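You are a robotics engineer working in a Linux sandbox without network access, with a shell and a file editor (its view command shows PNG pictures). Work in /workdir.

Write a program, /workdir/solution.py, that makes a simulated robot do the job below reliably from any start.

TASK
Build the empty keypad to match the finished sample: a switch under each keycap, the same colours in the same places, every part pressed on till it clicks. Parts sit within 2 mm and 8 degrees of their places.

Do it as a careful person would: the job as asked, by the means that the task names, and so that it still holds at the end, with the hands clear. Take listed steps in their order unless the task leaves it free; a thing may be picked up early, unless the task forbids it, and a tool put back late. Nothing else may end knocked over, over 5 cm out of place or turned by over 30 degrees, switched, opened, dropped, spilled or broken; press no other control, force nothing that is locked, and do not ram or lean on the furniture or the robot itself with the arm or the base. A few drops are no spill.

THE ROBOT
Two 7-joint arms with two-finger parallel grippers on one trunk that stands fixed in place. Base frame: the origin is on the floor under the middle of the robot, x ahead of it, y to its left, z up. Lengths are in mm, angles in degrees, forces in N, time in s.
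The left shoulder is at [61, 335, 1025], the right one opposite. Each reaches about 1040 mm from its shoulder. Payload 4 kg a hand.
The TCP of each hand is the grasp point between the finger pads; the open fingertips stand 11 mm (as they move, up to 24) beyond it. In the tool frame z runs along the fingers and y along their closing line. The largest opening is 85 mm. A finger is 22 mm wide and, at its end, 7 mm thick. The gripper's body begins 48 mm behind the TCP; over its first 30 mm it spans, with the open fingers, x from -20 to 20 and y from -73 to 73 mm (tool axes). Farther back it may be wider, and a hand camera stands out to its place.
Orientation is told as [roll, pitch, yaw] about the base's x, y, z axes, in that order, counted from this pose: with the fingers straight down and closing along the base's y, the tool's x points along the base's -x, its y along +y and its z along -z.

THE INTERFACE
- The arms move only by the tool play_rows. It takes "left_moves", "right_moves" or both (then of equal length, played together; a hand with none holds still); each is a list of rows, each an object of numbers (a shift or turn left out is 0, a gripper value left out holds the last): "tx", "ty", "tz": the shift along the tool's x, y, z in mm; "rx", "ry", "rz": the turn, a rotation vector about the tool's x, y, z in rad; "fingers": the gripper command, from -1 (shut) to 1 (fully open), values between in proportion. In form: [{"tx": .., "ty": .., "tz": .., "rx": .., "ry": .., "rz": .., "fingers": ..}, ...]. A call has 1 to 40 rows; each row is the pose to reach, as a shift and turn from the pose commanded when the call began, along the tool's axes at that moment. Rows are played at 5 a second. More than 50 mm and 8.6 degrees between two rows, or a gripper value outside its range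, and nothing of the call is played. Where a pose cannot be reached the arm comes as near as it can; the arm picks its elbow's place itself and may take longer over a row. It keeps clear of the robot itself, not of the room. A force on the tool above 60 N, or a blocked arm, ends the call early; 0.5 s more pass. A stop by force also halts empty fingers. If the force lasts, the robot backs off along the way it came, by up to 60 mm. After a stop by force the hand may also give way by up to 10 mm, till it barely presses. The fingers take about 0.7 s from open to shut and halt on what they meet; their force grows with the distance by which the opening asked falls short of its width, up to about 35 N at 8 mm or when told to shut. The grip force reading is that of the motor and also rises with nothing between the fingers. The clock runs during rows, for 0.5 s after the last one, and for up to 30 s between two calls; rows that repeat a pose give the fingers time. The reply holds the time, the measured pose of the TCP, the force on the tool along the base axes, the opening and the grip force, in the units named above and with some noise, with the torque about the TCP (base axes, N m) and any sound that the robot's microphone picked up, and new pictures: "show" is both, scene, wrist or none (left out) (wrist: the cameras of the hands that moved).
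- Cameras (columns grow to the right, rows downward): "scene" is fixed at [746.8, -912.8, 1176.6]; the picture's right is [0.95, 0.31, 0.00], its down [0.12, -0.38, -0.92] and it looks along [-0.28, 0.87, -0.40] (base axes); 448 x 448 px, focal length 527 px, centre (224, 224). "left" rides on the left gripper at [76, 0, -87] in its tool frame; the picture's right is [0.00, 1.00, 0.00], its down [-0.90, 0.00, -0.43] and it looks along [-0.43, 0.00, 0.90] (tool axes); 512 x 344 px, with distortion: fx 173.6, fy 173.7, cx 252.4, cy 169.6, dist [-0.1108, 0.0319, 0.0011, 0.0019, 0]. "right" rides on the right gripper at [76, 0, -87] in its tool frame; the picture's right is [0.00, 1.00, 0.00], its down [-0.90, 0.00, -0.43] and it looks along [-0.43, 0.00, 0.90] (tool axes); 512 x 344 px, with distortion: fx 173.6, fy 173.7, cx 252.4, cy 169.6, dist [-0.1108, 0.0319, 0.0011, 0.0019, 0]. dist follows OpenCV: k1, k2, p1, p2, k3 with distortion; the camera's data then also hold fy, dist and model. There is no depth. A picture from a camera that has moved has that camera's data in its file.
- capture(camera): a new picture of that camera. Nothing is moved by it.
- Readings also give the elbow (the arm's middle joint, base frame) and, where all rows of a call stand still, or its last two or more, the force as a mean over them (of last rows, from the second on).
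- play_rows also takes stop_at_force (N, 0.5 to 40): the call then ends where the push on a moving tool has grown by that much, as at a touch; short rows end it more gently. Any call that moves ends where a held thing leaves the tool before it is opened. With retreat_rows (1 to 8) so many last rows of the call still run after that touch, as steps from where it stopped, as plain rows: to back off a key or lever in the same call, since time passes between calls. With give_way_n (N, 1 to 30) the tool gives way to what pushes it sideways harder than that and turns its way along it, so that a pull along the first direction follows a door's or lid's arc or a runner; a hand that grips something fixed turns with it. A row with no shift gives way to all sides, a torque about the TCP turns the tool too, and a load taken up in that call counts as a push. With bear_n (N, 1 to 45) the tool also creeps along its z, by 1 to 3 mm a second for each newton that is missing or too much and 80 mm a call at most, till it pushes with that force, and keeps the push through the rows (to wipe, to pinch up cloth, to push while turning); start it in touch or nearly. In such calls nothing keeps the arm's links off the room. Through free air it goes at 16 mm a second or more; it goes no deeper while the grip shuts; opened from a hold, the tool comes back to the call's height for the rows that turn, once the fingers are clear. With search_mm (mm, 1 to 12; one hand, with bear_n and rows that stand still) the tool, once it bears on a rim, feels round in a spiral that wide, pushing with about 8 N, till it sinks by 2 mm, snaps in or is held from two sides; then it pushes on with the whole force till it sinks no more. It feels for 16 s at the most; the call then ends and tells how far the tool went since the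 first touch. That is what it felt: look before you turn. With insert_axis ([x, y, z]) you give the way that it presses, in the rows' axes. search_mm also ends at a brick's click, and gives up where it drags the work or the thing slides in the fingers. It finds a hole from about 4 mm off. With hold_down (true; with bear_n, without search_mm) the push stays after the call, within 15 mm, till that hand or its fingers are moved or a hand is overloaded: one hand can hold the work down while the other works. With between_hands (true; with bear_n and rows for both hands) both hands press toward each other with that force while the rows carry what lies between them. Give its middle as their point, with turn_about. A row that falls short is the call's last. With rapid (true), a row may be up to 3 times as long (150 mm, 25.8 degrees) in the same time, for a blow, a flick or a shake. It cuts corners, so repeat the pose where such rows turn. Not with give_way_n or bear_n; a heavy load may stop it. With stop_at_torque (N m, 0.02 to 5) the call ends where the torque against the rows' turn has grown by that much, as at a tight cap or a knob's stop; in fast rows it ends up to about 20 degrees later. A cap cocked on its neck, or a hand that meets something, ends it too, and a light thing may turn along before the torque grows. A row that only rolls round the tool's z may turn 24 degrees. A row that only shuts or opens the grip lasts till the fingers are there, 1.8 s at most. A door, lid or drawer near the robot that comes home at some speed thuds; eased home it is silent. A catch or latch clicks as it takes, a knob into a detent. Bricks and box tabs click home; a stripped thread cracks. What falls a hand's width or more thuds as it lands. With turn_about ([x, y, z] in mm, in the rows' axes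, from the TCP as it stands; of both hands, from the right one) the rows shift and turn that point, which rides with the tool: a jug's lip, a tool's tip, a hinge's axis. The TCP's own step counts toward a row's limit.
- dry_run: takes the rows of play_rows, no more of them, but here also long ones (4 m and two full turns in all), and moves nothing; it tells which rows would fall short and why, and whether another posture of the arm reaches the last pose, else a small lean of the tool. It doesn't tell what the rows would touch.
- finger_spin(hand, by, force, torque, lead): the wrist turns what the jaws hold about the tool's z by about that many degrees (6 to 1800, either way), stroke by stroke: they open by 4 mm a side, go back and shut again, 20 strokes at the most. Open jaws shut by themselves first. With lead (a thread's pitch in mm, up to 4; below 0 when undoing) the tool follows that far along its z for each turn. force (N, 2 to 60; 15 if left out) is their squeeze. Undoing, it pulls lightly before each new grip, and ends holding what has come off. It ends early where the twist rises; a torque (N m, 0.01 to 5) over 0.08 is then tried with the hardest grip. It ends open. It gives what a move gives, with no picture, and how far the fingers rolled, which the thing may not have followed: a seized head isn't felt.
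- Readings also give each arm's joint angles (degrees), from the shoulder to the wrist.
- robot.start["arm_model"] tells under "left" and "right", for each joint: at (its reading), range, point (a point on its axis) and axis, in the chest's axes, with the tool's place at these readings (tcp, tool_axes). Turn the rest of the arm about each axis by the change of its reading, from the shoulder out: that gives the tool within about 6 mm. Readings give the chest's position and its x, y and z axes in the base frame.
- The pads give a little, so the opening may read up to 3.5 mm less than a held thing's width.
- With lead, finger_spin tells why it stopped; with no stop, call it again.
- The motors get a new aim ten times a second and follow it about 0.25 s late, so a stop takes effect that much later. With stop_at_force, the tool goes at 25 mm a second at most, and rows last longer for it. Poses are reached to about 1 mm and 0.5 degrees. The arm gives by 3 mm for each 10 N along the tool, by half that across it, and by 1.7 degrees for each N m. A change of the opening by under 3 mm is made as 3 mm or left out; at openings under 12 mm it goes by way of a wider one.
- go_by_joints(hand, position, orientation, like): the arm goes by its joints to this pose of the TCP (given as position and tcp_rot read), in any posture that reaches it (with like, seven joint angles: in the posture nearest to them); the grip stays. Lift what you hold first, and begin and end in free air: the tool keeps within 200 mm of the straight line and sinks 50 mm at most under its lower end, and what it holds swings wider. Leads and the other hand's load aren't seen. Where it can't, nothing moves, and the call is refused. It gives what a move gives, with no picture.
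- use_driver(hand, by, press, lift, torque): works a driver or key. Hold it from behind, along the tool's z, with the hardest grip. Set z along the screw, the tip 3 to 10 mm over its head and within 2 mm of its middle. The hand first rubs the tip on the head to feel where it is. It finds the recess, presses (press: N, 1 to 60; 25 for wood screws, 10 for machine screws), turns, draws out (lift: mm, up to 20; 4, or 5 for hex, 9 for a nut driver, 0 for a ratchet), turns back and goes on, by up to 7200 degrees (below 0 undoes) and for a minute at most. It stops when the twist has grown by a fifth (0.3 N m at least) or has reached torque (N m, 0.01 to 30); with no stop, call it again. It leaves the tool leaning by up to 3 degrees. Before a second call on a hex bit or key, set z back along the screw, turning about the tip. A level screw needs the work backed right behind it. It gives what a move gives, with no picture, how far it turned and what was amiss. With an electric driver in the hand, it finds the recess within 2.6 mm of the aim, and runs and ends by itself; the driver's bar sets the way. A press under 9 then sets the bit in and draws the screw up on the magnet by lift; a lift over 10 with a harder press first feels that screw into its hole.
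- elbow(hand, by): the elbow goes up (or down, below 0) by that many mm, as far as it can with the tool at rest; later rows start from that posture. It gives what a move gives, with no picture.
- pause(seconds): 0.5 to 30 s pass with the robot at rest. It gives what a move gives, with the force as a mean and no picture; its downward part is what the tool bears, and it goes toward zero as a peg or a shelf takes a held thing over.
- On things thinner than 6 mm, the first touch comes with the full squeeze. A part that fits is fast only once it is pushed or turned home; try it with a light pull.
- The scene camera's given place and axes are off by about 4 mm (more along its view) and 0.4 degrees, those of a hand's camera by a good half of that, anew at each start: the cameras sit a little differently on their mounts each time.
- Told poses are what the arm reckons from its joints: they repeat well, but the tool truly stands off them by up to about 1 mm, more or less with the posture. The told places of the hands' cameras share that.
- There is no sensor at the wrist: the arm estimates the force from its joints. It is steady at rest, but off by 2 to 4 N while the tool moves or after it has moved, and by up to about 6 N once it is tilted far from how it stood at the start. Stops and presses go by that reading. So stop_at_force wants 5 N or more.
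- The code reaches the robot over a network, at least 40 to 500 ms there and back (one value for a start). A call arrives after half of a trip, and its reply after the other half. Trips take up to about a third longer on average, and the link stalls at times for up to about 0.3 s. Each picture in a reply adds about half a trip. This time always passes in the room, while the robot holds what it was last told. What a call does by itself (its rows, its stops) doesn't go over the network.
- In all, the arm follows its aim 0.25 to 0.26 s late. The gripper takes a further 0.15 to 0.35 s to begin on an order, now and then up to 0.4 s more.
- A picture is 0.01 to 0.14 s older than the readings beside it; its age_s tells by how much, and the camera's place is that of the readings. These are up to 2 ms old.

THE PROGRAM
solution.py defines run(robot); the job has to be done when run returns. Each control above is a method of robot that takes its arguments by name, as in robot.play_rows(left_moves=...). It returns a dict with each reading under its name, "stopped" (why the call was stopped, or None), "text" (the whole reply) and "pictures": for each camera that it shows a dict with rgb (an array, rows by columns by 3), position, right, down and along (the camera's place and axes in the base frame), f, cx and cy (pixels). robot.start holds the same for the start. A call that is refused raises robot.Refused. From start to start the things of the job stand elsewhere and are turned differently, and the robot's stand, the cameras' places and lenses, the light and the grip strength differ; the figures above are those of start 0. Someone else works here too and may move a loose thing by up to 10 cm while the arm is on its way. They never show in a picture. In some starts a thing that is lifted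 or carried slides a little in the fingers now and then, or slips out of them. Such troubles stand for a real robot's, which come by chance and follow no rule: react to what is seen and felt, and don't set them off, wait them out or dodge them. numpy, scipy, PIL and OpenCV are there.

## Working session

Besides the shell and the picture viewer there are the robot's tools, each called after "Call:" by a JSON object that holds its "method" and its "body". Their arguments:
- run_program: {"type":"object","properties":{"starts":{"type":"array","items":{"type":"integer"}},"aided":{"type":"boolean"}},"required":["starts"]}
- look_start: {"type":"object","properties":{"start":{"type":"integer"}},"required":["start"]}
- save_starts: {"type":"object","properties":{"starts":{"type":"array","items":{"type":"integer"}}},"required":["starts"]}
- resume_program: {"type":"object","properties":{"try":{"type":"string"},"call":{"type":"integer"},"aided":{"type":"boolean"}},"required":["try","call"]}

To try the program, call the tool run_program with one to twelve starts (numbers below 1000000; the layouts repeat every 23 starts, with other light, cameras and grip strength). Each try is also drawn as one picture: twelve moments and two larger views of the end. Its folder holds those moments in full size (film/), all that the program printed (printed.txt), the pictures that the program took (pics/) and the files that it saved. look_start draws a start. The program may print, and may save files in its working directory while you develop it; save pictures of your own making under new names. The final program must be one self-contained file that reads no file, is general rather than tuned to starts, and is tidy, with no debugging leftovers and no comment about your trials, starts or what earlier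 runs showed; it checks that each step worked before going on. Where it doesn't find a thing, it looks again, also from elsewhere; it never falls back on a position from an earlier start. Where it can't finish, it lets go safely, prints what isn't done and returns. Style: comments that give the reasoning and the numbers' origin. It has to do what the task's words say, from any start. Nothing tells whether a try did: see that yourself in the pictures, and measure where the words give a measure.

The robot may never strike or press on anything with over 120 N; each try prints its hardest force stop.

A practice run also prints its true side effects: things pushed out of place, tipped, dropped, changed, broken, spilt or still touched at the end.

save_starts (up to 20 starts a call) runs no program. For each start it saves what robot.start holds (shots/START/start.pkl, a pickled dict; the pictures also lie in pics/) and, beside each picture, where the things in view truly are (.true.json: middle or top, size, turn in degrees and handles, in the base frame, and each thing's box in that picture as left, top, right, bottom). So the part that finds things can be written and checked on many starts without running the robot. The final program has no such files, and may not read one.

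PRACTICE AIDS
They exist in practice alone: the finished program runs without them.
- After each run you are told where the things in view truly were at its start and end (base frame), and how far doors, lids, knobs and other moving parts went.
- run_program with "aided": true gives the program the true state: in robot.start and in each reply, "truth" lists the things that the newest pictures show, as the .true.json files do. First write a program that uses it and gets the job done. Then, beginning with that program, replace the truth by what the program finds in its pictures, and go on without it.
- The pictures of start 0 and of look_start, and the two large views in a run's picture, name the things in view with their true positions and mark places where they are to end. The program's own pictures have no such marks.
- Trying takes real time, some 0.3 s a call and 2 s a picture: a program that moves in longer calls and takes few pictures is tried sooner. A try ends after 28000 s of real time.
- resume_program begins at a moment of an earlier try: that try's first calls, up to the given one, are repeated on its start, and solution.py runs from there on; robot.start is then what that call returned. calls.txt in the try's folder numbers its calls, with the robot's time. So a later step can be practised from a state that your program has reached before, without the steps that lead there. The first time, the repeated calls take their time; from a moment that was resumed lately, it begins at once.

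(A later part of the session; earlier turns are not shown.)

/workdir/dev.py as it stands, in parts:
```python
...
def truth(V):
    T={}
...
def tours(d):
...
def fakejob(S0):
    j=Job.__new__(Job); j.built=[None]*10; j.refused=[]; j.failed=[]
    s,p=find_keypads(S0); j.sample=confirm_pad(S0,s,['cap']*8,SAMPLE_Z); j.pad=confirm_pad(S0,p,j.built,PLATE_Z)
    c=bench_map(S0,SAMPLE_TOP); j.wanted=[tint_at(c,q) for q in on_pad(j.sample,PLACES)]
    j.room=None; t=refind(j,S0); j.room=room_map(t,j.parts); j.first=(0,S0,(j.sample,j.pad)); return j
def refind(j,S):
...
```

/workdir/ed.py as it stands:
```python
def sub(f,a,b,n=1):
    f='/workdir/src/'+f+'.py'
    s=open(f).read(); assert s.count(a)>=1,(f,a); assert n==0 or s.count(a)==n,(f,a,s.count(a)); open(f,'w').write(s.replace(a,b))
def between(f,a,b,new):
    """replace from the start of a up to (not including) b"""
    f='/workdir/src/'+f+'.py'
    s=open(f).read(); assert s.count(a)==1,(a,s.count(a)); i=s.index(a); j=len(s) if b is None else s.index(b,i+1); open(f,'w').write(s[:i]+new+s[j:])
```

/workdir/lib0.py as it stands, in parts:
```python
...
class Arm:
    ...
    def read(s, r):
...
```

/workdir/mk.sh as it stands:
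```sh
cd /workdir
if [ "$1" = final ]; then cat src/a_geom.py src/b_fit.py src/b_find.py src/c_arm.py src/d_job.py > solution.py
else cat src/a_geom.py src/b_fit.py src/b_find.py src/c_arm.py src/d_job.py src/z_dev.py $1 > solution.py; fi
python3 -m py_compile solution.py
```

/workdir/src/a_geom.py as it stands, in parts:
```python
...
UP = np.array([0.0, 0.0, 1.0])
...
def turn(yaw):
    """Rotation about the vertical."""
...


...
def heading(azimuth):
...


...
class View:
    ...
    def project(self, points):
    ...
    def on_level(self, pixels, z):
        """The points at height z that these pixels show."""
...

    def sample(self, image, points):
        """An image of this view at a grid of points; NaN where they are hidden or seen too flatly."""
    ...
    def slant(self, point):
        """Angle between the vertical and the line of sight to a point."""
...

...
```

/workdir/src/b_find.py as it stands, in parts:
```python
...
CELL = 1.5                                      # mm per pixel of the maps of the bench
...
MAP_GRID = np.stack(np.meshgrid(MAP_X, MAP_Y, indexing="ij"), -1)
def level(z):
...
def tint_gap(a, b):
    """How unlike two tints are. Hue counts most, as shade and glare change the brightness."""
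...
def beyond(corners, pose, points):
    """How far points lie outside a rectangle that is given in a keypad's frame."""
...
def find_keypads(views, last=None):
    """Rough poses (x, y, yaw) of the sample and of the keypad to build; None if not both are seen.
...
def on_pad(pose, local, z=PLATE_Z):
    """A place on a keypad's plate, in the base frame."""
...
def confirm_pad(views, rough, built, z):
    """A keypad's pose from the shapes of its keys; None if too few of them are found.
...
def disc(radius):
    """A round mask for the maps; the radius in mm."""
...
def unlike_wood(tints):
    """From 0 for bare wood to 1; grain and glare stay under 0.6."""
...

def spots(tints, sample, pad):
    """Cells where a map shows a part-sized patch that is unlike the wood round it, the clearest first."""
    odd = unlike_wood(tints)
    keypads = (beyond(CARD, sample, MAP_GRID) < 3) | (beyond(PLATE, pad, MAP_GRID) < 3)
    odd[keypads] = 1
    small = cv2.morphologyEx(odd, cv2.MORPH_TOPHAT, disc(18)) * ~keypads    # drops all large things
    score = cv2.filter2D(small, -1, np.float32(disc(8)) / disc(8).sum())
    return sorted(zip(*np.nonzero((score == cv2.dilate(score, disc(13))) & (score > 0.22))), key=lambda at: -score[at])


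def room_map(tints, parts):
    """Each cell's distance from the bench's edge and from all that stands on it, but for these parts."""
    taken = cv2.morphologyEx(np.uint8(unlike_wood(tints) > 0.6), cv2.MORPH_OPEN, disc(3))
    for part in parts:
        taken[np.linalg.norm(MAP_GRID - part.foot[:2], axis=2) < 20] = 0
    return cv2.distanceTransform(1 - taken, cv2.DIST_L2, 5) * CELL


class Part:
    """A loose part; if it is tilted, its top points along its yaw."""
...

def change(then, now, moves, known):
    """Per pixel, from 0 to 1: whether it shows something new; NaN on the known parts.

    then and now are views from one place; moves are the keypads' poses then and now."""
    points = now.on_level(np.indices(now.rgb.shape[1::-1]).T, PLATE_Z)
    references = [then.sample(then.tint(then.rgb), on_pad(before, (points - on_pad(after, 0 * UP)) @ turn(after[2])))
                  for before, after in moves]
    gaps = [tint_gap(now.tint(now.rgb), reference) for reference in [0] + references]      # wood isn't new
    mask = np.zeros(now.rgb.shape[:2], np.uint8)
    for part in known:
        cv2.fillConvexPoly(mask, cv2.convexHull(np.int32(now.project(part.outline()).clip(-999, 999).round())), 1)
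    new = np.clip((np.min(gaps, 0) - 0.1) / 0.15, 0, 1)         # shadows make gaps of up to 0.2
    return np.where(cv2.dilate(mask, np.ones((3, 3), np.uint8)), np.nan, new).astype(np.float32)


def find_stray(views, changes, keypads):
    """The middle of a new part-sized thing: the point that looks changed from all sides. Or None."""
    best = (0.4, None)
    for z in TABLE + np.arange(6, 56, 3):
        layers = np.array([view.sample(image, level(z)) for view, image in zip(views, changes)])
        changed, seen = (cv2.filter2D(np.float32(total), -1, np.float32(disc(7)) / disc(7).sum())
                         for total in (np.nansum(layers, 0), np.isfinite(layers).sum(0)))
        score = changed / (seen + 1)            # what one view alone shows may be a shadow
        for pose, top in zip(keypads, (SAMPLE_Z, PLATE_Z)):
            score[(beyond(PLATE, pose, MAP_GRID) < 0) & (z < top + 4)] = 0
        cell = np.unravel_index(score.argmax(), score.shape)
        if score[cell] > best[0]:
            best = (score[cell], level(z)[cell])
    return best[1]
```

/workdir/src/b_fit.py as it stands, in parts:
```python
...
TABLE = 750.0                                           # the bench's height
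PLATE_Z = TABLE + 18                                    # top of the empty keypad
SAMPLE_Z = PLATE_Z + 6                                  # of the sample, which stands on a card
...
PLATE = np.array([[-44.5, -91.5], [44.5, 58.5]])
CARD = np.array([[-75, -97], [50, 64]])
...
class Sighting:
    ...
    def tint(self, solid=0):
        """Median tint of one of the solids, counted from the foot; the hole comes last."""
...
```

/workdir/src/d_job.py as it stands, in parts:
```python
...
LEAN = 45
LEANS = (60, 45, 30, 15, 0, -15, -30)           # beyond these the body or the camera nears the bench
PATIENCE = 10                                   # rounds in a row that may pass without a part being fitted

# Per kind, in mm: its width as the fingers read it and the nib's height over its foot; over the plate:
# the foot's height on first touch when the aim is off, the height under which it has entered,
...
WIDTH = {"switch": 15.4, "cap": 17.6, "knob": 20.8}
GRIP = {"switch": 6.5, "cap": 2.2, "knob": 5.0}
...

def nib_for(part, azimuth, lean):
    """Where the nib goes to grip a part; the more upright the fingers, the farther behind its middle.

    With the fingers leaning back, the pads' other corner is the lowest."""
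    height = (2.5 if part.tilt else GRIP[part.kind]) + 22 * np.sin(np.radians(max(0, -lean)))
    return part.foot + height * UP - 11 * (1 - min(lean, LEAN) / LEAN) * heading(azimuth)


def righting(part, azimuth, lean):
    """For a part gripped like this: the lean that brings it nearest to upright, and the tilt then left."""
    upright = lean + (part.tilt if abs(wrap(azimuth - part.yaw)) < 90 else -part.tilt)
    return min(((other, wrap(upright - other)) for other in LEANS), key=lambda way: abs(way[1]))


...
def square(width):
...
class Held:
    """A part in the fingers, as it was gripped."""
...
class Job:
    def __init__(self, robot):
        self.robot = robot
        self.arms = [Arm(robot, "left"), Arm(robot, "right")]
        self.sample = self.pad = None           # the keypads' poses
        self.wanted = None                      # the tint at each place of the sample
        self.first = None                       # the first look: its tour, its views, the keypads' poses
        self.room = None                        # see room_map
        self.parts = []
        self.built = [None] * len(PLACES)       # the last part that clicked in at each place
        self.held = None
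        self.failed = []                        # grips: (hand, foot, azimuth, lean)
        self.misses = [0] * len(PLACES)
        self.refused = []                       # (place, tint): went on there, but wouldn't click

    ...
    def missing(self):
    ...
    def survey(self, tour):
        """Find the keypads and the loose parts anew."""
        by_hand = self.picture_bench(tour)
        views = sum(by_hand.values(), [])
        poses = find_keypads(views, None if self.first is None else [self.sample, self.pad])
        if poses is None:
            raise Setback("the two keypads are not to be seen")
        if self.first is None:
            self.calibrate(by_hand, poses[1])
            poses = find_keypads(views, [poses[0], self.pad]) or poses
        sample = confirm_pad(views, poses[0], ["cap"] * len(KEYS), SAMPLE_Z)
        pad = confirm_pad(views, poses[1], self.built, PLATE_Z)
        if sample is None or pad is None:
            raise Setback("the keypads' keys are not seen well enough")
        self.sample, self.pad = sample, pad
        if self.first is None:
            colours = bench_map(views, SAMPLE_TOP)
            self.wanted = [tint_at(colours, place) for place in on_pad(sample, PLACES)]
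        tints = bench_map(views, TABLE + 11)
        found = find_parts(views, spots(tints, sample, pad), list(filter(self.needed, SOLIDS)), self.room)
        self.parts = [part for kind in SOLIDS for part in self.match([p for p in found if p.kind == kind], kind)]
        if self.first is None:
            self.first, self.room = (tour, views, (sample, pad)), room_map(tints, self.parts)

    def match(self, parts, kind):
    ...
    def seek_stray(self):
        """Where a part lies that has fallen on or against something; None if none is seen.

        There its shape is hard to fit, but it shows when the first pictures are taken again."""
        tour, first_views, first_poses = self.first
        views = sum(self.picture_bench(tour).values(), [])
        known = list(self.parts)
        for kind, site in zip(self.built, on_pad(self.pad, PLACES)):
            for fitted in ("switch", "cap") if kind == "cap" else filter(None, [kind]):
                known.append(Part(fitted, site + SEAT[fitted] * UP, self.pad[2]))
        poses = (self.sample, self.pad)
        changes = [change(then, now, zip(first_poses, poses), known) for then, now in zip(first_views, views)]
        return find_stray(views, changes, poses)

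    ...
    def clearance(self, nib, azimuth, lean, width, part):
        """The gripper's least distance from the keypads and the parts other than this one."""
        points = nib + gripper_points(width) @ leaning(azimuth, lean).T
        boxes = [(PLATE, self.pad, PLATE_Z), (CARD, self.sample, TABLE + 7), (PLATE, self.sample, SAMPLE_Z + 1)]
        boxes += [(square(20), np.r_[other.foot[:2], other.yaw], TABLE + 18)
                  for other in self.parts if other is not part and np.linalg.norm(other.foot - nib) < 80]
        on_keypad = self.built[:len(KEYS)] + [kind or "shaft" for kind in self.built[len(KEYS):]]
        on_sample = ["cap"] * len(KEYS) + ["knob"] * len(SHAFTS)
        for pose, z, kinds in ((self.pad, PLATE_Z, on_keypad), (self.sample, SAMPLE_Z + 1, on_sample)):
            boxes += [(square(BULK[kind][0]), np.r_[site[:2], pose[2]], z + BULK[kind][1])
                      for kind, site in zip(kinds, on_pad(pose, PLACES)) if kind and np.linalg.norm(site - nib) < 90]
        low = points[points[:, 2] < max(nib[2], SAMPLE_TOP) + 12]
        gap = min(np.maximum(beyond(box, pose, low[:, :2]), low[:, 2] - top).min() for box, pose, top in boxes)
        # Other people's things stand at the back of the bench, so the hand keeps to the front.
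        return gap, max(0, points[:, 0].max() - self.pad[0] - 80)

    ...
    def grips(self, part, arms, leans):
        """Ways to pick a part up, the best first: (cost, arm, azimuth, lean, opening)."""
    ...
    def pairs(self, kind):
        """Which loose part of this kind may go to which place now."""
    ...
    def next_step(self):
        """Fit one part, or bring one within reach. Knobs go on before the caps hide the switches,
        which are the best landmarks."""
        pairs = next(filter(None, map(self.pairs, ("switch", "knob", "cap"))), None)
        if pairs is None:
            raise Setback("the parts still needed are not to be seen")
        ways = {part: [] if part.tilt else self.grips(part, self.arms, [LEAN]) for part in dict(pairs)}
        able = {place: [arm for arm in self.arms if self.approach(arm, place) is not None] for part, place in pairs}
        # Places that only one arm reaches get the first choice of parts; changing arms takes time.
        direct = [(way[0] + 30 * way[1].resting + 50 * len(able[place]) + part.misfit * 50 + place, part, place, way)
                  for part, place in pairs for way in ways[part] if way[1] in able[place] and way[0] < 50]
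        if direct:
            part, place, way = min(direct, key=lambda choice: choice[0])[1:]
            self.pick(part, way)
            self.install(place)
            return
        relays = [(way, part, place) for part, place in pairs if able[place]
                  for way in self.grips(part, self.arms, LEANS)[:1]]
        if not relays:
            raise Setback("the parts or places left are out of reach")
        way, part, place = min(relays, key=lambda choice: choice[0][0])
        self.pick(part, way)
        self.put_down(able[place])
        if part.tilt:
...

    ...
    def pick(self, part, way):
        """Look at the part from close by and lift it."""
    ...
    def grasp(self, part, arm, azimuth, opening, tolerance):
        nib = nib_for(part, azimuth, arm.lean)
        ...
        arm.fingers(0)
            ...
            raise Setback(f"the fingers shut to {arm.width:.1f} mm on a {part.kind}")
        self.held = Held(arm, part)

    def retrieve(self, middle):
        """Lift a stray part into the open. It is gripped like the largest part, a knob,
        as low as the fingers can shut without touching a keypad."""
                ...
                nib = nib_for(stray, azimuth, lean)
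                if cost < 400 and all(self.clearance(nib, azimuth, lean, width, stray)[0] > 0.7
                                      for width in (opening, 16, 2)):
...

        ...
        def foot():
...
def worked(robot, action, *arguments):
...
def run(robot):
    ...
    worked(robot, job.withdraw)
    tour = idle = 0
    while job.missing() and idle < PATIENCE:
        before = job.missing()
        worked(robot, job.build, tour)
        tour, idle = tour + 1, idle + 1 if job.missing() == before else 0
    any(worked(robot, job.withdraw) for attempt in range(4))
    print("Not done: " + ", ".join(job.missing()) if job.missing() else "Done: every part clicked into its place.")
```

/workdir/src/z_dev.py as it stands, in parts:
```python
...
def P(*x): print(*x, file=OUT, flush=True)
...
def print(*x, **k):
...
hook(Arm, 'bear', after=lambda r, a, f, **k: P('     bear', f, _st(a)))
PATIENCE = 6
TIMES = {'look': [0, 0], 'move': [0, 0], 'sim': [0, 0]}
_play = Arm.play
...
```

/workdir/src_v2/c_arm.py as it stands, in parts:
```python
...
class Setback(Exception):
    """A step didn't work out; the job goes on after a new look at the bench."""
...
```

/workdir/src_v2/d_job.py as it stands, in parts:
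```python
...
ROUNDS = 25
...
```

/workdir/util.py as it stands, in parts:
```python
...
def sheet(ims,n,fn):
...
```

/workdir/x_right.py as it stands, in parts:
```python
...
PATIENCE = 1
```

```bash
cd /workdir; export OMP_NUM_THREADS=1; cat > t_a.py <<'E'
from dev import *
import dev
from multiprocessing import Pool
def fs(views,changes,keypads,kern,prior):
    best=(0,None)
    for z in TABLE + np.arange(6, 56, 3):
        layers = np.array([view.sample(image, level(z)) for view, image in zip(views, changes)])
        changed, seen = (cv2.filter2D(np.float32(total), -1, np.float32(kern/kern.sum())) for total in (np.nansum(layers, 0), np.isfinite(layers).sum(0)))
        score = changed / (seen + prior)
        for pose, top in zip(keypads, (SAMPLE_Z, PLATE_Z)): score[(beyond(PLATE, pose, MAP_GRID) < 0) & (z < top + 4)] = 0
        cell = np.unravel_index(score.argmax(), score.shape)
        if score[cell] > best[0]: best = (score[cell], level(z)[cell])
    return best
def gauss(s):
    g=cv2.getGaussianKernel(21,s/CELL); return g@g.T
def work(d):
    T=tours(d); out=[]; j=Job.__new__(Job); j.built=[None]*10
    s,p=find_keypads(T[0]); j.first=(0,T[0],(confirm_pad(T[0],s,['cap']*8,SAMPLE_Z),confirm_pad(T[0],p,j.built,PLATE_Z)))
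    for S in T:
        if S[0].tag!='seek_stray': continue
        r=S[-1].rec; j.built,j.pad,j.sample=r['built'],r['pad'],r['sample']; j.parts=[Part(**q) for q in r['parts']]
        tr=[np.array(x['centre']) for x in truth(S) if x['centre'][2]>765 and x['tilt']>3] or [np.array([754,8.5,777])]
        j.picture_bench=lambda t:{'a':S}; A=[]; dev.find_stray=lambda *a:A.append(a); j.seek_stray(); o=[]
        for k,pr in ((disc(7),1),(disc(10),1),(disc(12),1),(gauss(6),1),(gauss(6),.5),(gauss(8),1)):
            s,m=fs(*A[0],k,pr)
            ch=[np.where(np.linalg.norm(np.indices(c.shape[::-1]).T-v.project(tr[0]),axis=2)<25,0,c).astype(np.float32) for v,c in zip(S,A[0][1])]
            o.append('%.2f/%.2f %s'%(s,fs(S,ch,A[0][2],k,pr)[0],m-tr[0]))
        out.append(' '.join(o))
    return '\n'.join(out)
with Pool(2) as P: print('\n'.join(P.map(work,['018_start23','018_start26'],1)))
E
time python3 t_a.py
```

```text
0.53/0.12 [-3.  -3.5 -2. ] 0.46/0.09 [ 0. -2. -2.] 0.40/0.08 [ 1.5 -2.  -2. ] 0.40/0.08 [ 0. -2. -2.] 0.45/0.09 [ 1.5 -2.  -2. ] 0.34/0.07 [ 1.5 -2.  -2. ]
0.78/0.48 [ 1.   3.5 -3. ] 0.73/0.45 [-0.5  0.5  0. ] 0.68/0.37 [-2.   0.5  0. ] 0.68/0.38 [-0.5  0.5  0. ] 0.76/0.43 [-2.   0.5  0. ] 0.62/0.31 [-2.   0.5  0. ]
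0.72/0.18 [ 0.5  1.5 -3. ] 0.66/0.12 [ 2.  0. -3.] 0.61/0.09 [ 3.5  1.5 -3. ] 0.62/0.11 [ 2.   1.5 -3. ] 0.74/0.12 [ 3.5  1.5 -3. ] 0.55/0.08 [ 3.5  1.5 -3. ]
0.74/0.25 [-1. -3.  0.] 0.72/0.18 [ 0.5 -1.5  0. ] 0.65/0.14 [ 0.5 -1.5  0. ] 0.66/0.15 [ 0.5 -1.5  0. ] 0.77/0.18 [ 0.5 -1.5  0. ] 0.59/0.11 [ 0.5 -1.5  0. ]
0.75/0.25 [ 0.5 -2.   0. ] 0.73/0.18 [ 0.5 -0.5  0. ] 0.67/0.13 [ 2.  -0.5  0. ] 0.67/0.15 [ 2. -2.  0.] 0.78/0.18 [ 2.  -0.5  0. ] 0.60/0.11 [ 2. -2.  0.]
real	2m14.997s
user	3m44.915s
sys	0m2.484s
```

```bash
cd /workdir; export OMP_NUM_THREADS=1; cat > t_b.py <<'E'
exec(open('t_a.py').read().split('def work')[0])
T=tours('018_start23'); j=Job.__new__(Job); j.built=[None]*10
s,p=find_keypads(T[0]); j.first=(0,T[0],(confirm_pad(T[0],s,['cap']*8,SAMPLE_Z),confirm_pad(T[0],p,j.built,PLATE_Z)))
S=[t for t in T if t[0].tag=='seek_stray'][1]
r=S[-1].rec; j.built,j.pad,j.sample=r['built'],r['pad'],r['sample']; j.parts=[Part(**q) for q in r['parts']]
j.picture_bench=lambda t:{'a':S}; A=[]; dev.find_stray=lambda *a:A.append(a); j.seek_stray(); C=A[0][1]
tr=np.array([695,-97,777.])
ch=[np.where(np.linalg.norm(np.indices(c.shape[::-1]).T-v.project(tr),axis=2)<25,0,c).astype(np.float32) for v,c in zip(S,C)]
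s,m=fs(S,ch,A[0][2],disc(10),1); print(s,m)
ims=[]
for k in sorted(range(12),key=lambda k:-np.isfinite(S[k].sample(C[k],m[None,None])[0,0])+S[k].slant(m)/100)[:3]:
    v=S[k]; c=v.project(m).astype(int).clip([90,60],[420,280]); w=np.s_[c[1]-60:c[1]+60,c[0]-90:c[0]+90]
    x=np.dstack([np.nan_to_num(C[k])*255]*3); x[np.isnan(C[k])]=(0,0,120)
    ims+=[cv2.resize(x[w].astype(np.uint8),None,fx=2,fy=2,interpolation=cv2.INTER_CUBIC) for x in (T[0][k].rgb,v.rgb,x)]
sheet(ims,3,'v/b.png')
E
python3 t_b.py
```

```text
0.44852445 [516. -86. 756.]Traceback (most recent call last):
  File "/workdir/t_b.py", line 11, in <module>
    for k in sorted(range(12),key=lambda k:-np.isfinite(S[k].sample(C[k],m[None,None])[0,0])+S[k].slant(m)/100)[:3]:
             ~~~~~~^^^^^^^^^^^^^^^^^^^^^^^^^^^^^^^^^^^^^^^^^^^^^^^^^^^^^^^^^^^^^^^^^^^^^^^^^^^^^^^^^^^^^^^^^^^^
  File "/workdir/t_b.py", line 11, in <lambda>
    for k in sorted(range(12),key=lambda k:-np.isfinite(S[k].sample(C[k],m[None,None])[0,0])+S[k].slant(m)/100)[:3]:
                                           ^^^^^^^^^^^^^^^^^^^^^^^^^^^^^^^^^^^^^^^^^^^^^^^^^
TypeError: The numpy boolean negative, the `-` operator, is not supported, use the `~` operator or the logical_not function instead.
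```

View /workdir/v/b.png

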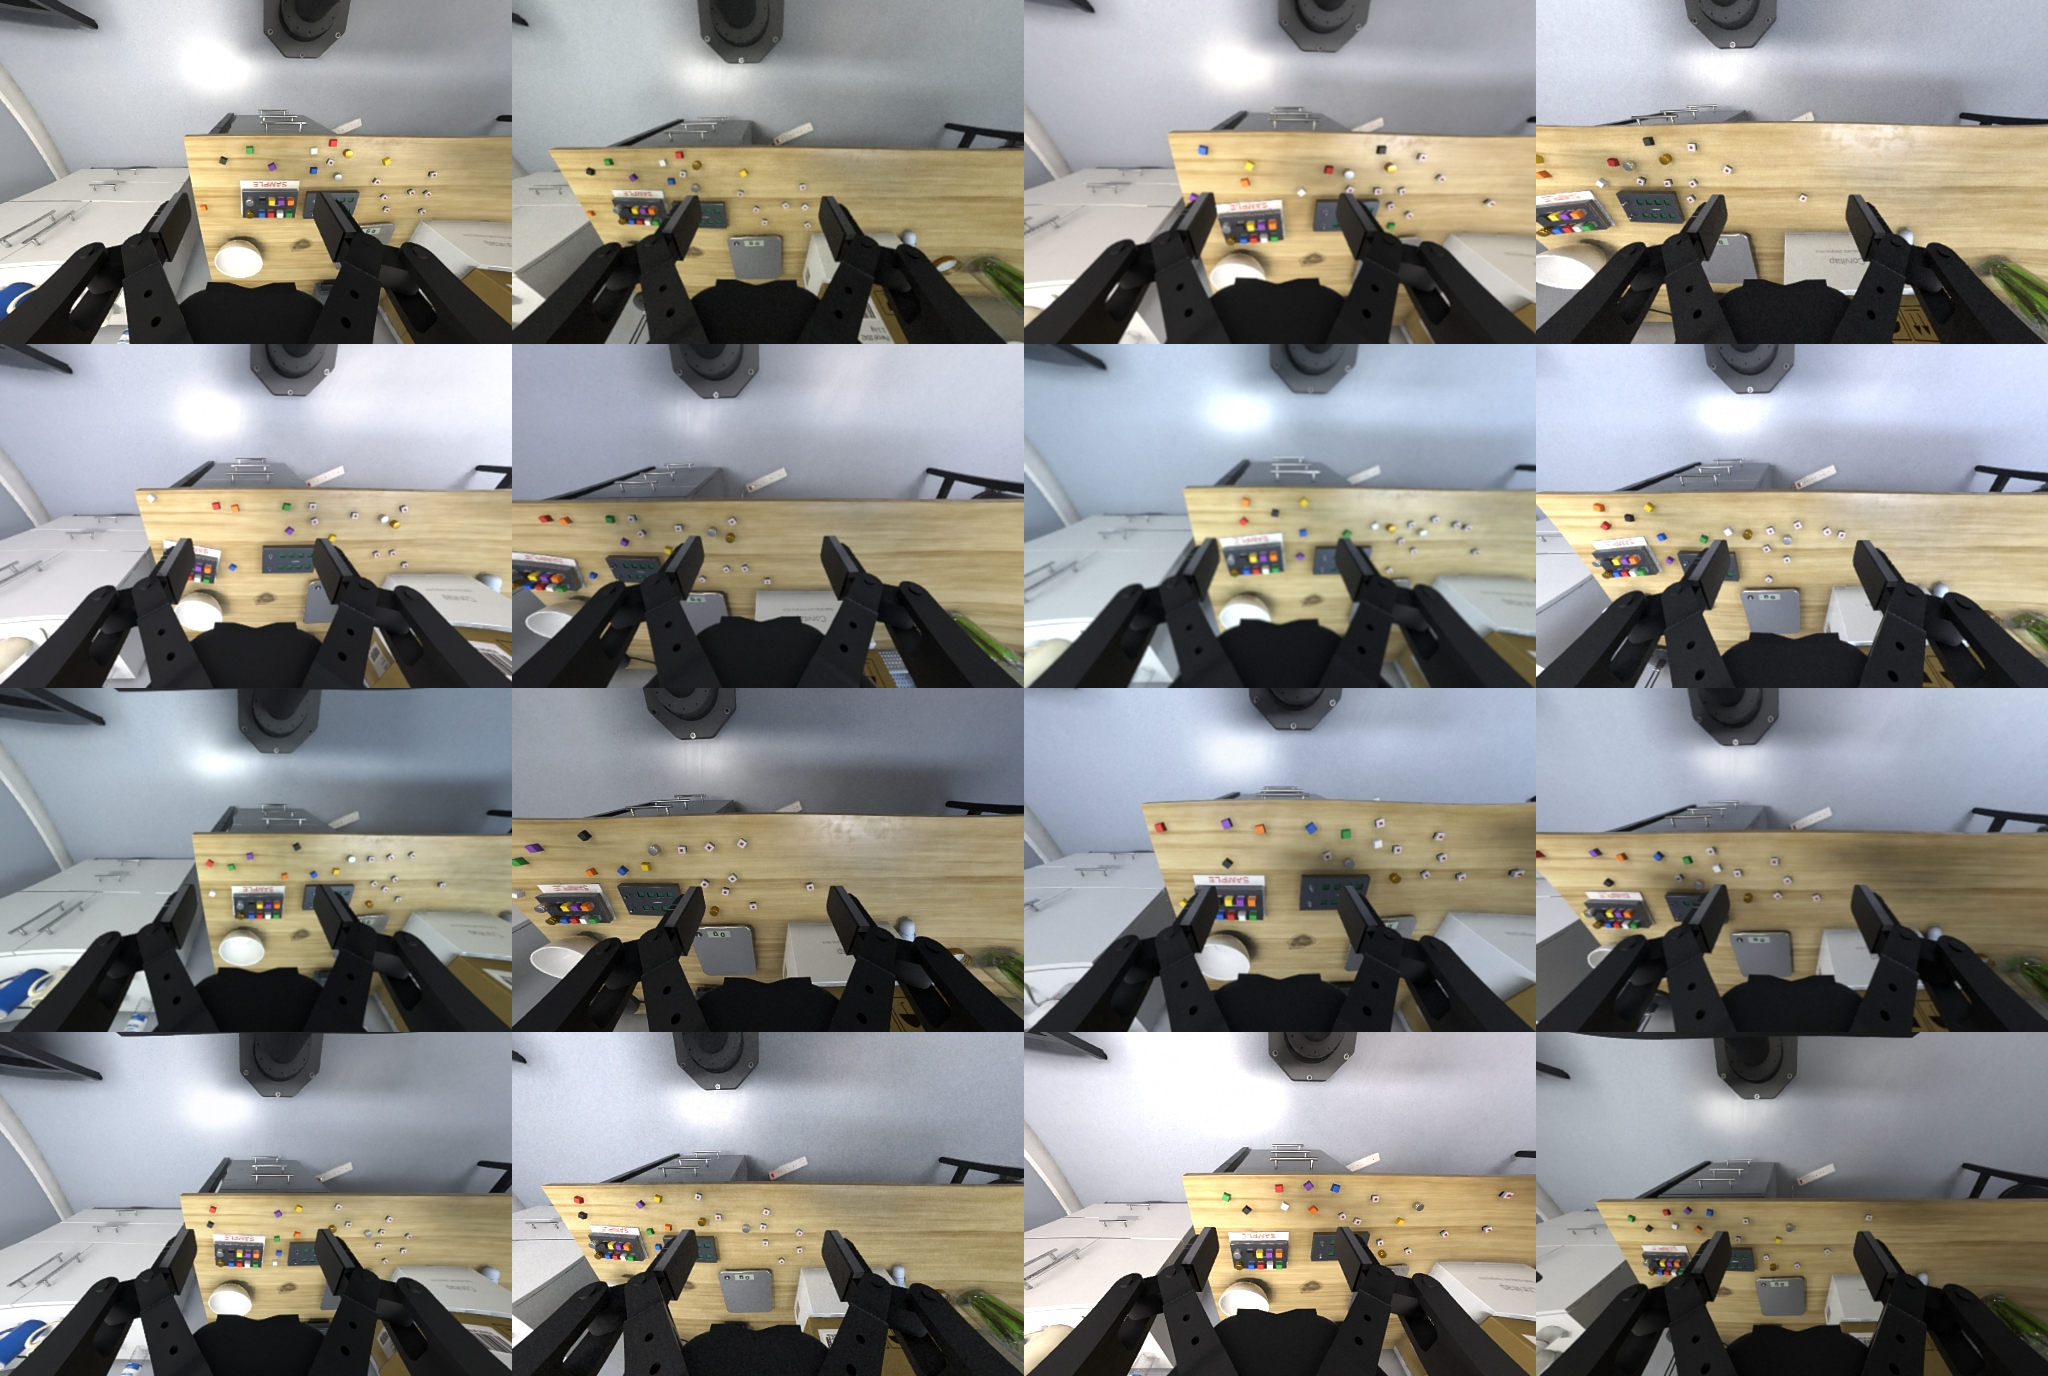

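```bash
cd /workdir; export OMP_NUM_THREADS=1; cat > e3.py <<'E'
from ed import *
between('b_find','def spots(','def room_map(','''def disc_mean(image, radius):
    return cv2.filter2D(np.float32(image), -1, np.float32(disc(radius)) / disc(radius).sum())


def spots(tints, sample, pad):
    """Cells where a map shows a part-sized patch that is unlike the wood round it, the clearest first."""
    odd = unlike_wood(tints)
    keypads = (beyond(CARD, sample, MAP_GRID) < 3) | (beyond(PLATE, pad, MAP_GRID) < 3)
    odd[keypads] = 1
    score = disc_mean(cv2.morphologyEx(odd, cv2.MORPH_TOPHAT, disc(18)) * ~keypads, 8)      # without large things
    peaks = (score == cv2.dilate(score, disc(13))) & (score > 0.33)     # parts score over 0.5, glare under 0.25
    return sorted(zip(*np.nonzero(peaks)), key=lambda cell: -score[cell])


''')
between('b_find','def change(',None,'''def change(then, now, moves, known):
    """Per pixel, from 0 to 1: whether it shows something new; NaN on the known outlines.

    then and now are views from one place; moves are the keypads' poses then and now."""
    points = now.on_level(np.indices(now.rgb.shape[1::-1]).T, PLATE_Z)
    gaps = []
    for before, after in moves:
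        origins = on_pad(before, (points - on_pad(after, 0 * UP)) @ turn(after[2]))
        gaps.append(tint_gap(now.tint(now.rgb), then.sample(then.tint(then.rgb), origins)))
    mask = np.zeros(now.rgb.shape[:2], np.uint8)
    for outline in known:
        cv2.fillConvexPoly(mask, cv2.convexHull(np.int32(now.project(outline).clip(-999, 999).round())), 1)
    new = np.clip((np.min(gaps, 0) - 0.1) / 0.15, 0, 1)         # shadows make gaps of up to 0.2
    return np.where(cv2.dilate(mask, np.ones((3, 3), np.uint8)), np.nan, new).astype(np.float32)


def find_stray(views, changes, keypads):
    """The middle of a new part-sized thing: the point that looks changed from all sides. Or None."""
    best = (0.3, None)                          # a part scores over 0.45, shadows under 0.2
    for z in TABLE + np.arange(6, 56, 3):
        layers = np.array([view.sample(image, level(z)) for view, image in zip(views, changes)])
        # The 1 discounts what only one view shows.
        score = disc_mean(np.nansum(layers, 0), 10) / (disc_mean(np.isfinite(layers).sum(0), 10) + 1)
        for pose, top in zip(keypads, (SAMPLE_Z, PLATE_Z)):
            score[(beyond(PLATE, pose, MAP_GRID) < 0) & (z < top + 4)] = 0
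        cell = np.unravel_index(score.argmax(), score.shape)
        if score[cell] > best[0]:
            best = (score[cell], level(z)[cell])
    return best[1]
''')
between('d_job','def nib_for(','def righting(','''def nib_for(part, azimuth, lean):
    """Where the nib goes to grip a part; the more upright the fingers, the farther behind its middle.

    With the fingers leaning back, the pads' other corner is the lowest. A tipped part is gripped so
    that it reaches as low as the pads once it is turned: let fall from 5 mm, it topples again."""
    height = (2.5 if part.tilt else GRIP[part.kind]) + 22 * np.sin(np.radians(max(0, -lean)))
    behind = 5.5 if part.tilt else 11 * (1 - min(lean, LEAN) / LEAN)
    return part.foot + height * UP - behind * heading(azimuth)


''')
sub('d_job','''        self.first = None                       # the first look: its tour, its views, the keypads' poses
''','''        self.first = None                       # the first look: tour, views, keypads' poses, parts' outlines
''')
sub('d_job','''            self.first, self.room = (tour, views, (sample, pad)), room_map(tints, self.parts)
''','''            self.first = (tour, views, (sample, pad), [part.outline() for part in self.parts])
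            self.room = room_map(tints, self.parts)
''')
sub('d_job','''        tour, first_views, first_poses = self.first
''','''        tour, first_views, first_poses, vacated = self.first
''')
sub('d_job','        known = list(self.parts)\n','        known = vacated + [part.outline() for part in self.parts]\n')
sub('d_job','self.pad[2]))\n        poses =','self.pad[2]).outline())\n        poses =')
sub('d_job','''        boxes += [(square(20), np.r_[other.foot[:2], other.yaw], TABLE + 18)
                  for other in self.parts if other is not part and np.linalg.norm(other.foot - nib) < 80]
''','''        boxes += [(square(20), np.r_[other.foot[:2], other.yaw], TABLE + 18)
                  for other in self.parts if 8 < np.linalg.norm(other.foot - part.foot) < 90]
''')
between('d_job','        relays = [(way, part, place)','        self.pick(part, way)\n        self.put_down','''        relays = [(way[0], part, place, way) for part, place in pairs if able[place]
                  for way in self.grips(part, self.arms, LEANS)[:1]]
        cost, part, place, way = min(relays, key=lambda choice: choice[0], default=(np.inf, *pairs[0], None))
        if cost > 200 and able[place]:          # it can't be gripped squarely without risk
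            self.retrieve(part.foot, cost - 100)
        if way is None:
            raise Setback("the parts or places left are out of reach")
''')
sub('d_job','def retrieve(self, middle):','def retrieve(self, middle, most=700):')
sub('d_job','if cost < 400 and all(','if cost < most and all(')
sub('d_job','''        self.held = Held(arm, part)

    def retrieve''','''        self.held = Held(arm, part)
        self.grasps += 1

    def retrieve''')
sub('d_job','''        self.held = None
        self.failed = []  ''','''        self.held = None
        self.grasps = 0
        self.failed = []  ''')
between('d_job','PATIENCE = 10','# Per kind','''ROUNDS, PATIENCE = 40, 5    # looks at the bench: in all, and in a row without getting hold of a part

''')
between('d_job','    tour = idle = 0','    any(worked(','''    idle = 0
    for tour in range(ROUNDS):
        if job.missing() and idle < PATIENCE:
            grasps = job.grasps
            worked(robot, job.build, tour)
            idle = idle + 1 if job.grasps == grasps else 0
''')
sub('z_dev','PATIENCE = 6\n','ROUNDS, PATIENCE = 30, 4\n')
E
python3 e3.py; sed -i "s/j.first=(0,S0,(j.sample,j.pad))/j.first=(0,S0,(j.sample,j.pad),[p.outline() for p in j.parts])/" dev.py
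cat > t_a.py <<'E'
from dev import *
import dev
from multiprocessing import Pool
def work(d):
    T=tours(d); out=[]; j=fakejob(T[0]); fs=dev.find_stray
    for S in T:
        if S[0].tag!='seek_stray': continue
        r=S[-1].rec; j.built,j.pad,j.sample=r['built'],r['pad'],r['sample']; j.parts=[Part(**q) for q in r['parts']]
        tr=[np.array(x['centre']) for x in truth(S) if x['centre'][2]>765 and x['tilt']>3] or [np.array([754,8.5,777])]
        j.picture_bench=lambda t:{'a':S}; A=[]; dev.find_stray=lambda *a:A.append(a); j.seek_stray()
        ch=[np.where(np.linalg.norm(np.indices(c.shape[::-1]).T-v.project(tr[0]),axis=2)<25,0,c).astype(np.float32) for v,c in zip(S,A[0][1])]
        out.append('%s other %s'%(fs(*A[0])-tr[0],fs(S,ch,A[0][2])))
    return '\n'.join(out)
with Pool(2) as P: print('\n'.join(P.map(work,['018_start23','018_start26'],1)))
E
python3 t_a.py
```

```text
[ 0. -2. -2.] other None
[-0.5 -1.   0. ] other None
[ 2.   1.5 -3. ] other None
[ 0.5 -1.5  0. ] other None
[ 0.5 -2.   0. ] other None
```

```bash
cd /workdir; export OMP_NUM_THREADS=1; cat > e4.py <<'E'
from ed import *
between('d_job','''        for opening in WIDTH[part.kind] + np.array([12, 6]):''','    def grips(','''        failures = sum(hand == arm.hand and np.linalg.norm(at - part.foot) < 15
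                       and abs(turned - azimuth) + abs(leant - lean) < 10 for hand, at, turned, leant in self.failed)
        cost, options = 60 * failures + abs(azimuth + 50 * arm.side) / 10, []
        for opening, narrow in ((WIDTH[part.kind] + 12, 0), (WIDTH[part.kind] + 6, 3)):
            gap, intrusion = self.clearance(nib, azimuth, lean, opening, part)
            options.append((cost + narrow + 100 * max(0, 2.5 - gap) + 2 * max(0, 8 - gap) + 10 * intrusion, opening))
            if gap > 2.5:
                break
        return min(options)

''')
E
python3 e4.py; sed -i 's/DROP_AT = .*/DROP_AT = [3, 7, 9, 12, 16]/' x_drop.py; sh mk.sh x_drop.py
```

```text
(no output)
```

Call:
{"method": "run_program", "body": {"starts": [24,25,28,33], "aided": true}}

```text
start 24: the program ran to its end; ended at 2672 s after 1526 calls; force stops 0; side effects: none; picture: runs/020_start24/film.png
truly, at the start (base frame, mm): key switch middle [597.0, 156.0, 758.0], turned -122.0 degrees; key switch middle [631.0, 6.0, 758.0], turned 96.0 degrees; key switch middle [631.0, 69.0, 758.0], turned 115.0 degrees; key switch middle [545.0, 87.0, 758.0], turned 85.0 degrees; key switch middle [668.0, 320.0, 758.0], turned 151.0 degrees; key switch middle [704.0, 113.0, 758.0], turned -40.0 degrees; key switch middle [626.0, -62.0, 758.0], turned -30.0 degrees; key switch middle [674.0, 53.0, 758.0], turned -152.0 degrees; green keycap middle [743.0, 77.0, 756.0], turned 88.0 degrees; white keycap middle [633.0, -173.0, 756.0], turned -48.0 degrees; red keycap middle [578.0, -116.0, 756.0], turned 174.0 degrees; blue keycap middle [535.0, -381.0, 756.0], turned -104.0 degrees; orange keycap middle [611.0, -298.0, 756.0], turned -167.0 degrees; purple keycap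 middle [653.0, -425.0, 756.0], turned -31.0 degrees; yellow keycap middle [569.0, -285.0, 756.0], turned -29.0 degrees; black keycap middle [531.0, -10.0, 756.0], turned -87.0 degrees
truly, at the end (base frame, mm): key switch middle [676.0, -81.0, 771.0], turned 88.0 degrees; key switch middle [719.0, -58.0, 771.0], turned 88.0 degrees; key switch middle [718.0, -83.0, 771.0], turned -1.0 degrees; green keycap middle [721.0, -8.0, 780.0], turned -1.0 degrees; white keycap middle [720.0, -33.0, 780.0], turned -1.0 degrees; red keycap middle [719.0, -58.0, 780.0], turned 179.0 degrees; blue keycap middle [718.0, -83.0, 780.0], turned -91.0 degrees; orange keycap middle [679.0, -6.0, 780.0], turned 178.0 degrees; purple keycap middle [678.0, -31.0, 780.0], turned 0.0 degrees; yellow keycap middle [677.0, -56.0, 780.0], turned -1.0 degrees; black keycap middle [676.0, -81.0, 780.0], turned -1.0 degrees; gold knob middle [717.0, -116.0, 779.0], turned -149.0 degrees; silver knob middle [675.0, -114.0, 779.0], turned -138.0 degrees; sample keypad middle [722.0, -290.0, 771.0], turned -84.0 degrees
Setback: test drop
Setback: a tipped switch has been turned, and may have fallen either way
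Setback: test drop
Setback: a stray part has been put in the open
Setback: a tipped switch has been turned, and may have fallen either way
Setback: test drop
Setback: a stray part has been put in the open
Setback: a tipped knob has been turned, and may have fallen either way
Setback: a tipped knob has been turned, and may have fallen either way
Setback: a tipped knob has been turned, and may have fallen either way
Setback: test drop
Setback: test drop
Setback: a stray part has been put in the open
Setback: a tipped cap has been turned, and may have fallen either way
Setback: a stray part has been put in the open
Setback: a tipped cap has been turned, and may have fallen either way
Done: every part clicked into its place.

start 25: the program ran to its end; ended at 4241 s after 2241 calls; force stops 0; side effects: none; picture: runs/020_start25/film.png
truly, at the start (base frame, mm): key switch middle [737.0, 200.0, 758.0], turned 113.0 degrees; key switch middle [588.0, -67.0, 758.0], turned 1.0 degrees; key switch middle [595.0, 178.0, 758.0], turned -152.0 degrees; key switch middle [630.0, -56.0, 758.0], turned -67.0 degrees; key switch middle [613.0, 47.0, 758.0], turned 90.0 degrees; key switch middle [784.0, 260.0, 758.0], turned -172.0 degrees; key switch middle [740.0, 150.0, 758.0], turned -61.0 degrees; key switch middle [780.0, 77.0, 758.0], turned 33.0 degrees; green keycap middle [592.0, -130.0, 756.0], turned -101.0 degrees; white keycap middle [567.0, -459.0, 756.0], turned 129.0 degrees; red keycap middle [590.0, -300.0, 756.0], turned -171.0 degrees; blue keycap middle [783.0, -270.0, 756.0], turned -34.0 degrees; orange keycap middle [596.0, -255.0, 756.0], turned -167.0 degrees; purple keycap middle [659.0, -117.0, 756.0], turned -38.0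 degrees; yellow keycap middle [682.0, 2.0, 756.0], turned -15.0 degrees; black keycap middle [779.0, 16.0, 756.0], turned 0.0 degrees
truly, at the end (base frame, mm): key switch middle [724.0, -79.0, 771.0], turned -179.0 degrees; key switch middle [724.0, -129.0, 771.0], turned 91.0 degrees; key switch middle [724.0, -104.0, 771.0], turned -90.0 degrees; key switch middle [723.0, -54.0, 771.0], turned 91.0 degrees; green keycap middle [765.0, -53.0, 780.0], turned -90.0 degrees; white keycap middle [766.0, -78.0, 780.0], turned -180.0 degrees; red keycap middle [766.0, -103.0, 780.0], turned -179.0 degrees; blue keycap middle [766.0, -128.0, 780.0], turned -90.0 degrees; orange keycap middle [723.0, -54.0, 780.0], turned -179.0 degrees; purple keycap middle [724.0, -79.0, 780.0], turned 90.0 degrees; yellow keycap middle [724.0, -104.0, 780.0], turned 91.0 degrees; black keycap middle [724.0, -129.0, 780.0], turned 91.0 degrees; gold knob middle [766.0, -161.0, 779.0], turned -141.0 degrees; silver knob middle [724.0, -162.0, 779.0], turned -178.0 degrees; sample keypad middle [762.0, -390.0, 771.0], turned -102.0 degrees
Setback: the right hand didn't get to [741. 149. 812.]: out of reach
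Setback: test drop
Setback: a stray part has been put in the open
Setback: the left hand didn't get to [ 726. -107.  812.]: out of reach
Setback: test drop
Setback: the left hand didn't get to [ 676. -120.  752.]: stopped in row 6 (left hand): the force on the tool changed by as much as was asked; the commanded pose now lies on the row's line, as far along as the tool got
Setback: a switch is no longer where it was
Setback: a stray part has been put in the open
Setback: a tipped switch has been turned, and may have fallen either way
Setback: test drop
Setback: a stray part has been put in the open
Setback: the keypads' keys are not seen well enough
Setback: a stray part has been put in the open
Setback: a stray part has been put in the open
Setback: a tipped knob has been turned, and may have fallen either way
Setback: a tipped knob has been turned, and may have fallen either way
Setback: a stray part has been put in the open
Setback: a tipped knob has been turned, and may have fallen either way
Setback: a knob went on but would not click
Setback: a knob is no longer where it was
Setback: a knob is no longer where it was
Setback: a tipped knob has been turned, and may have fallen either way
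Setback: a tipped knob has been turned, and may have fallen either way
Setback: test drop
Setback: a cap is no longer where it was
Setback: test drop
Done: every part clicked into its place.

start 28: the program ran to its end; ended at 1379 s after 910 calls; force stops 0; side effects: none; picture: runs/020_start28/film.png
truly, at the start (base frame, mm): key switch middle [593.0, 163.0, 758.0], turned 97.0 degrees; key switch middle [662.0, 346.0, 758.0], turned 25.0 degrees; key switch middle [563.0, 248.0, 758.0], turned 178.0 degrees; key switch middle [538.0, 110.0, 758.0], turned -161.0 degrees; key switch middle [656.0, 253.0, 758.0], turned -49.0 degrees; key switch middle [609.0, 15.0, 758.0], turned -158.0 degrees; key switch middle [652.0, 468.0, 758.0], turned -68.0 degrees; key switch middle [612.0, 276.0, 758.0], turned 123.0 degrees; green keycap middle [562.0, 47.0, 756.0], turned 10.0 degrees; white keycap middle [581.0, 116.0, 756.0], turned -72.0 degrees; red keycap middle [547.0, -321.0, 756.0], turned 11.0 degrees; blue keycap middle [552.0, -23.0, 756.0], turned 127.0 degrees; orange keycap middle [554.0, -120.0, 756.0], turned -76.0 degrees; purple keycap middle [542.0, -184.0, 756.0], turned 18.0 degrees; yellow keycap middle [737.0, -316.0, 756.0], turned 38.0 degrees; black keycap middle [628.0, -192.0, 756.0], turned 46.0 degrees
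truly, at the end (base frame, mm): key switch middle [718.0, 44.0, 771.0], turned 90.0 degrees; key switch middle [718.0, 69.0, 771.0], turned -1.0 degrees; key switch middle [717.0, 19.0, 771.0], turned 180.0 degrees; key switch middle [676.0, 69.0, 771.0], turned -90.0 degrees; key switch middle [718.0, 94.0, 771.0], turned -90.0 degrees; key switch middle [676.0, 44.0, 771.0], turned -90.0 degrees; key switch middle [675.0, 19.0, 771.0], turned 89.0 degrees; key switch middle [676.0, 94.0, 771.0], turned 89.0 degrees; green keycap middle [562.0, 47.0, 756.0], turned 10.0 degrees; white keycap middle [581.0, 116.0, 756.0], turned -72.0 degrees; red keycap middle [547.0, -321.0, 756.0], turned 11.0 degrees; blue keycap middle [552.0, -23.0, 756.0], turned 127.0 degrees; orange keycap middle [554.0, -120.0, 756.0], turned -76.0 degrees; purple keycap middle [542.0, -184.0, 756.0], turned 18.0 degrees; yellow keycap middle [737.0, -316.0, 756.0], turned 38.0 degrees; black keycap middle [628.0, -192.0, 756.0], turned 46.0 degrees
Setback: test drop
Setback: a tipped switch has been turned, and may have fallen either way
Setback: test drop
Setback: a stray part has been put in the open
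Setback: a tipped switch has been turned, and may have fallen either way
Setback: test drop
Setback: the two keypads are not to be seen
Setback: the two keypads are not to be seen
Setback: the two keypads are not to be seen
Setback: the two keypads are not to be seen
Not done: the cap at place 1, the cap at place 2, the cap at place 3, the cap at place 4, the cap at place 5, the cap at place 6, the cap at place 7, the cap at place 8, the knob at place 10

start 33: the program ran to its end; ended at 2926 s after 1713 calls; force stops 0; side effects: none; picture: runs/020_start33/film.png
truly, at the start (base frame, mm): key switch middle [592.0, 172.0, 758.0], turned 13.0 degrees; key switch middle [741.0, 433.0, 758.0], turned -38.0 degrees; key switch middle [688.0, 194.0, 758.0], turned -20.0 degrees; key switch middle [732.0, 163.0, 758.0], turned -29.0 degrees; key switch middle [750.0, 263.0, 758.0], turned -130.0 degrees; key switch middle [575.0, 435.0, 758.0], turned 137.0 degrees; key switch middle [538.0, 323.0, 758.0], turned -72.0 degrees; key switch middle [596.0, 224.0, 758.0], turned 129.0 degrees; green keycap middle [563.0, 32.0, 756.0], turned -7.0 degrees; white keycap middle [701.0, -112.0, 756.0], turned 76.0 degrees; red keycap middle [625.0, -77.0, 756.0], turned 116.0 degrees; blue keycap middle [565.0, -263.0, 756.0], turned -131.0 degrees; orange keycap middle [541.0, -218.0, 756.0], turned 130.0 degrees; purple keycap middle [637.0, 200.0, 756.0], turned -96.0 degrees; yellow keycap middle [617.0, 59.0, 756.0], turned -29.0 degrees; black keycap middle [549.0, 127.0, 756.0], turned -20.0 degrees
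truly, at the end (base frame, mm): green keycap middle [718.0, 95.0, 780.0], turned 3.0 degrees; white keycap middle [719.0, 70.0, 780.0], turned 2.0 degrees; red keycap middle [719.0, 45.0, 780.0], turned -178.0 degrees; blue keycap middle [720.0, 20.0, 780.0], turned 92.0 degrees; orange keycap middle [676.0, 93.0, 780.0], turned -88.0 degrees; purple keycap middle [677.0, 68.0, 780.0], turned -89.0 degrees; yellow keycap middle [677.0, 43.0, 780.0], turned 3.0 degrees; black keycap middle [678.0, 18.0, 780.0], turned 3.0 degrees; gold knob middle [721.0, -13.0, 779.0], turned -12.0 degrees; silver knob middle [679.0, -15.0, 779.0], turned -103.0 degrees; sample keypad middle [694.0, -239.0, 771.0], turned -98.0 degrees
Setback: test drop
Setback: a stray part has been put in the open
Setback: test drop
Setback: a tipped switch has been turned, and may have fallen either way
Setback: test drop
Setback: the keypads' keys are not seen well enough
Setback: the left hand didn't get to [612.   4. 774.]: stopped in row 4 (left hand): the held thing left the tool; the commanded pose is now the measured one
Setback: a tipped knob has been turned, and may have fallen either way
Setback: a tipped knob has been turned, and may have fallen either way
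Setback: a tipped knob has been turned, and may have fallen either way
Setback: a knob is no longer where it was
Setback: a tipped knob has been turned, and may have fallen either way
Setback: test drop
Setback: a stray part has been put in the open
Setback: test drop
Setback: the fingers shut to 0.0 mm on a knob
Setback: the left hand didn't get to [ 602. -102.  752.]: stopped in row 5 (left hand): the force on the tool changed by as much as was asked; the commanded pose now lies on the row's line, as far along as the tool got
Setback: a tipped cap has been turned, and may have fallen either way
Setback: a tipped cap has been turned, and may have fallen either way
Done: every part clicked into its place.
```

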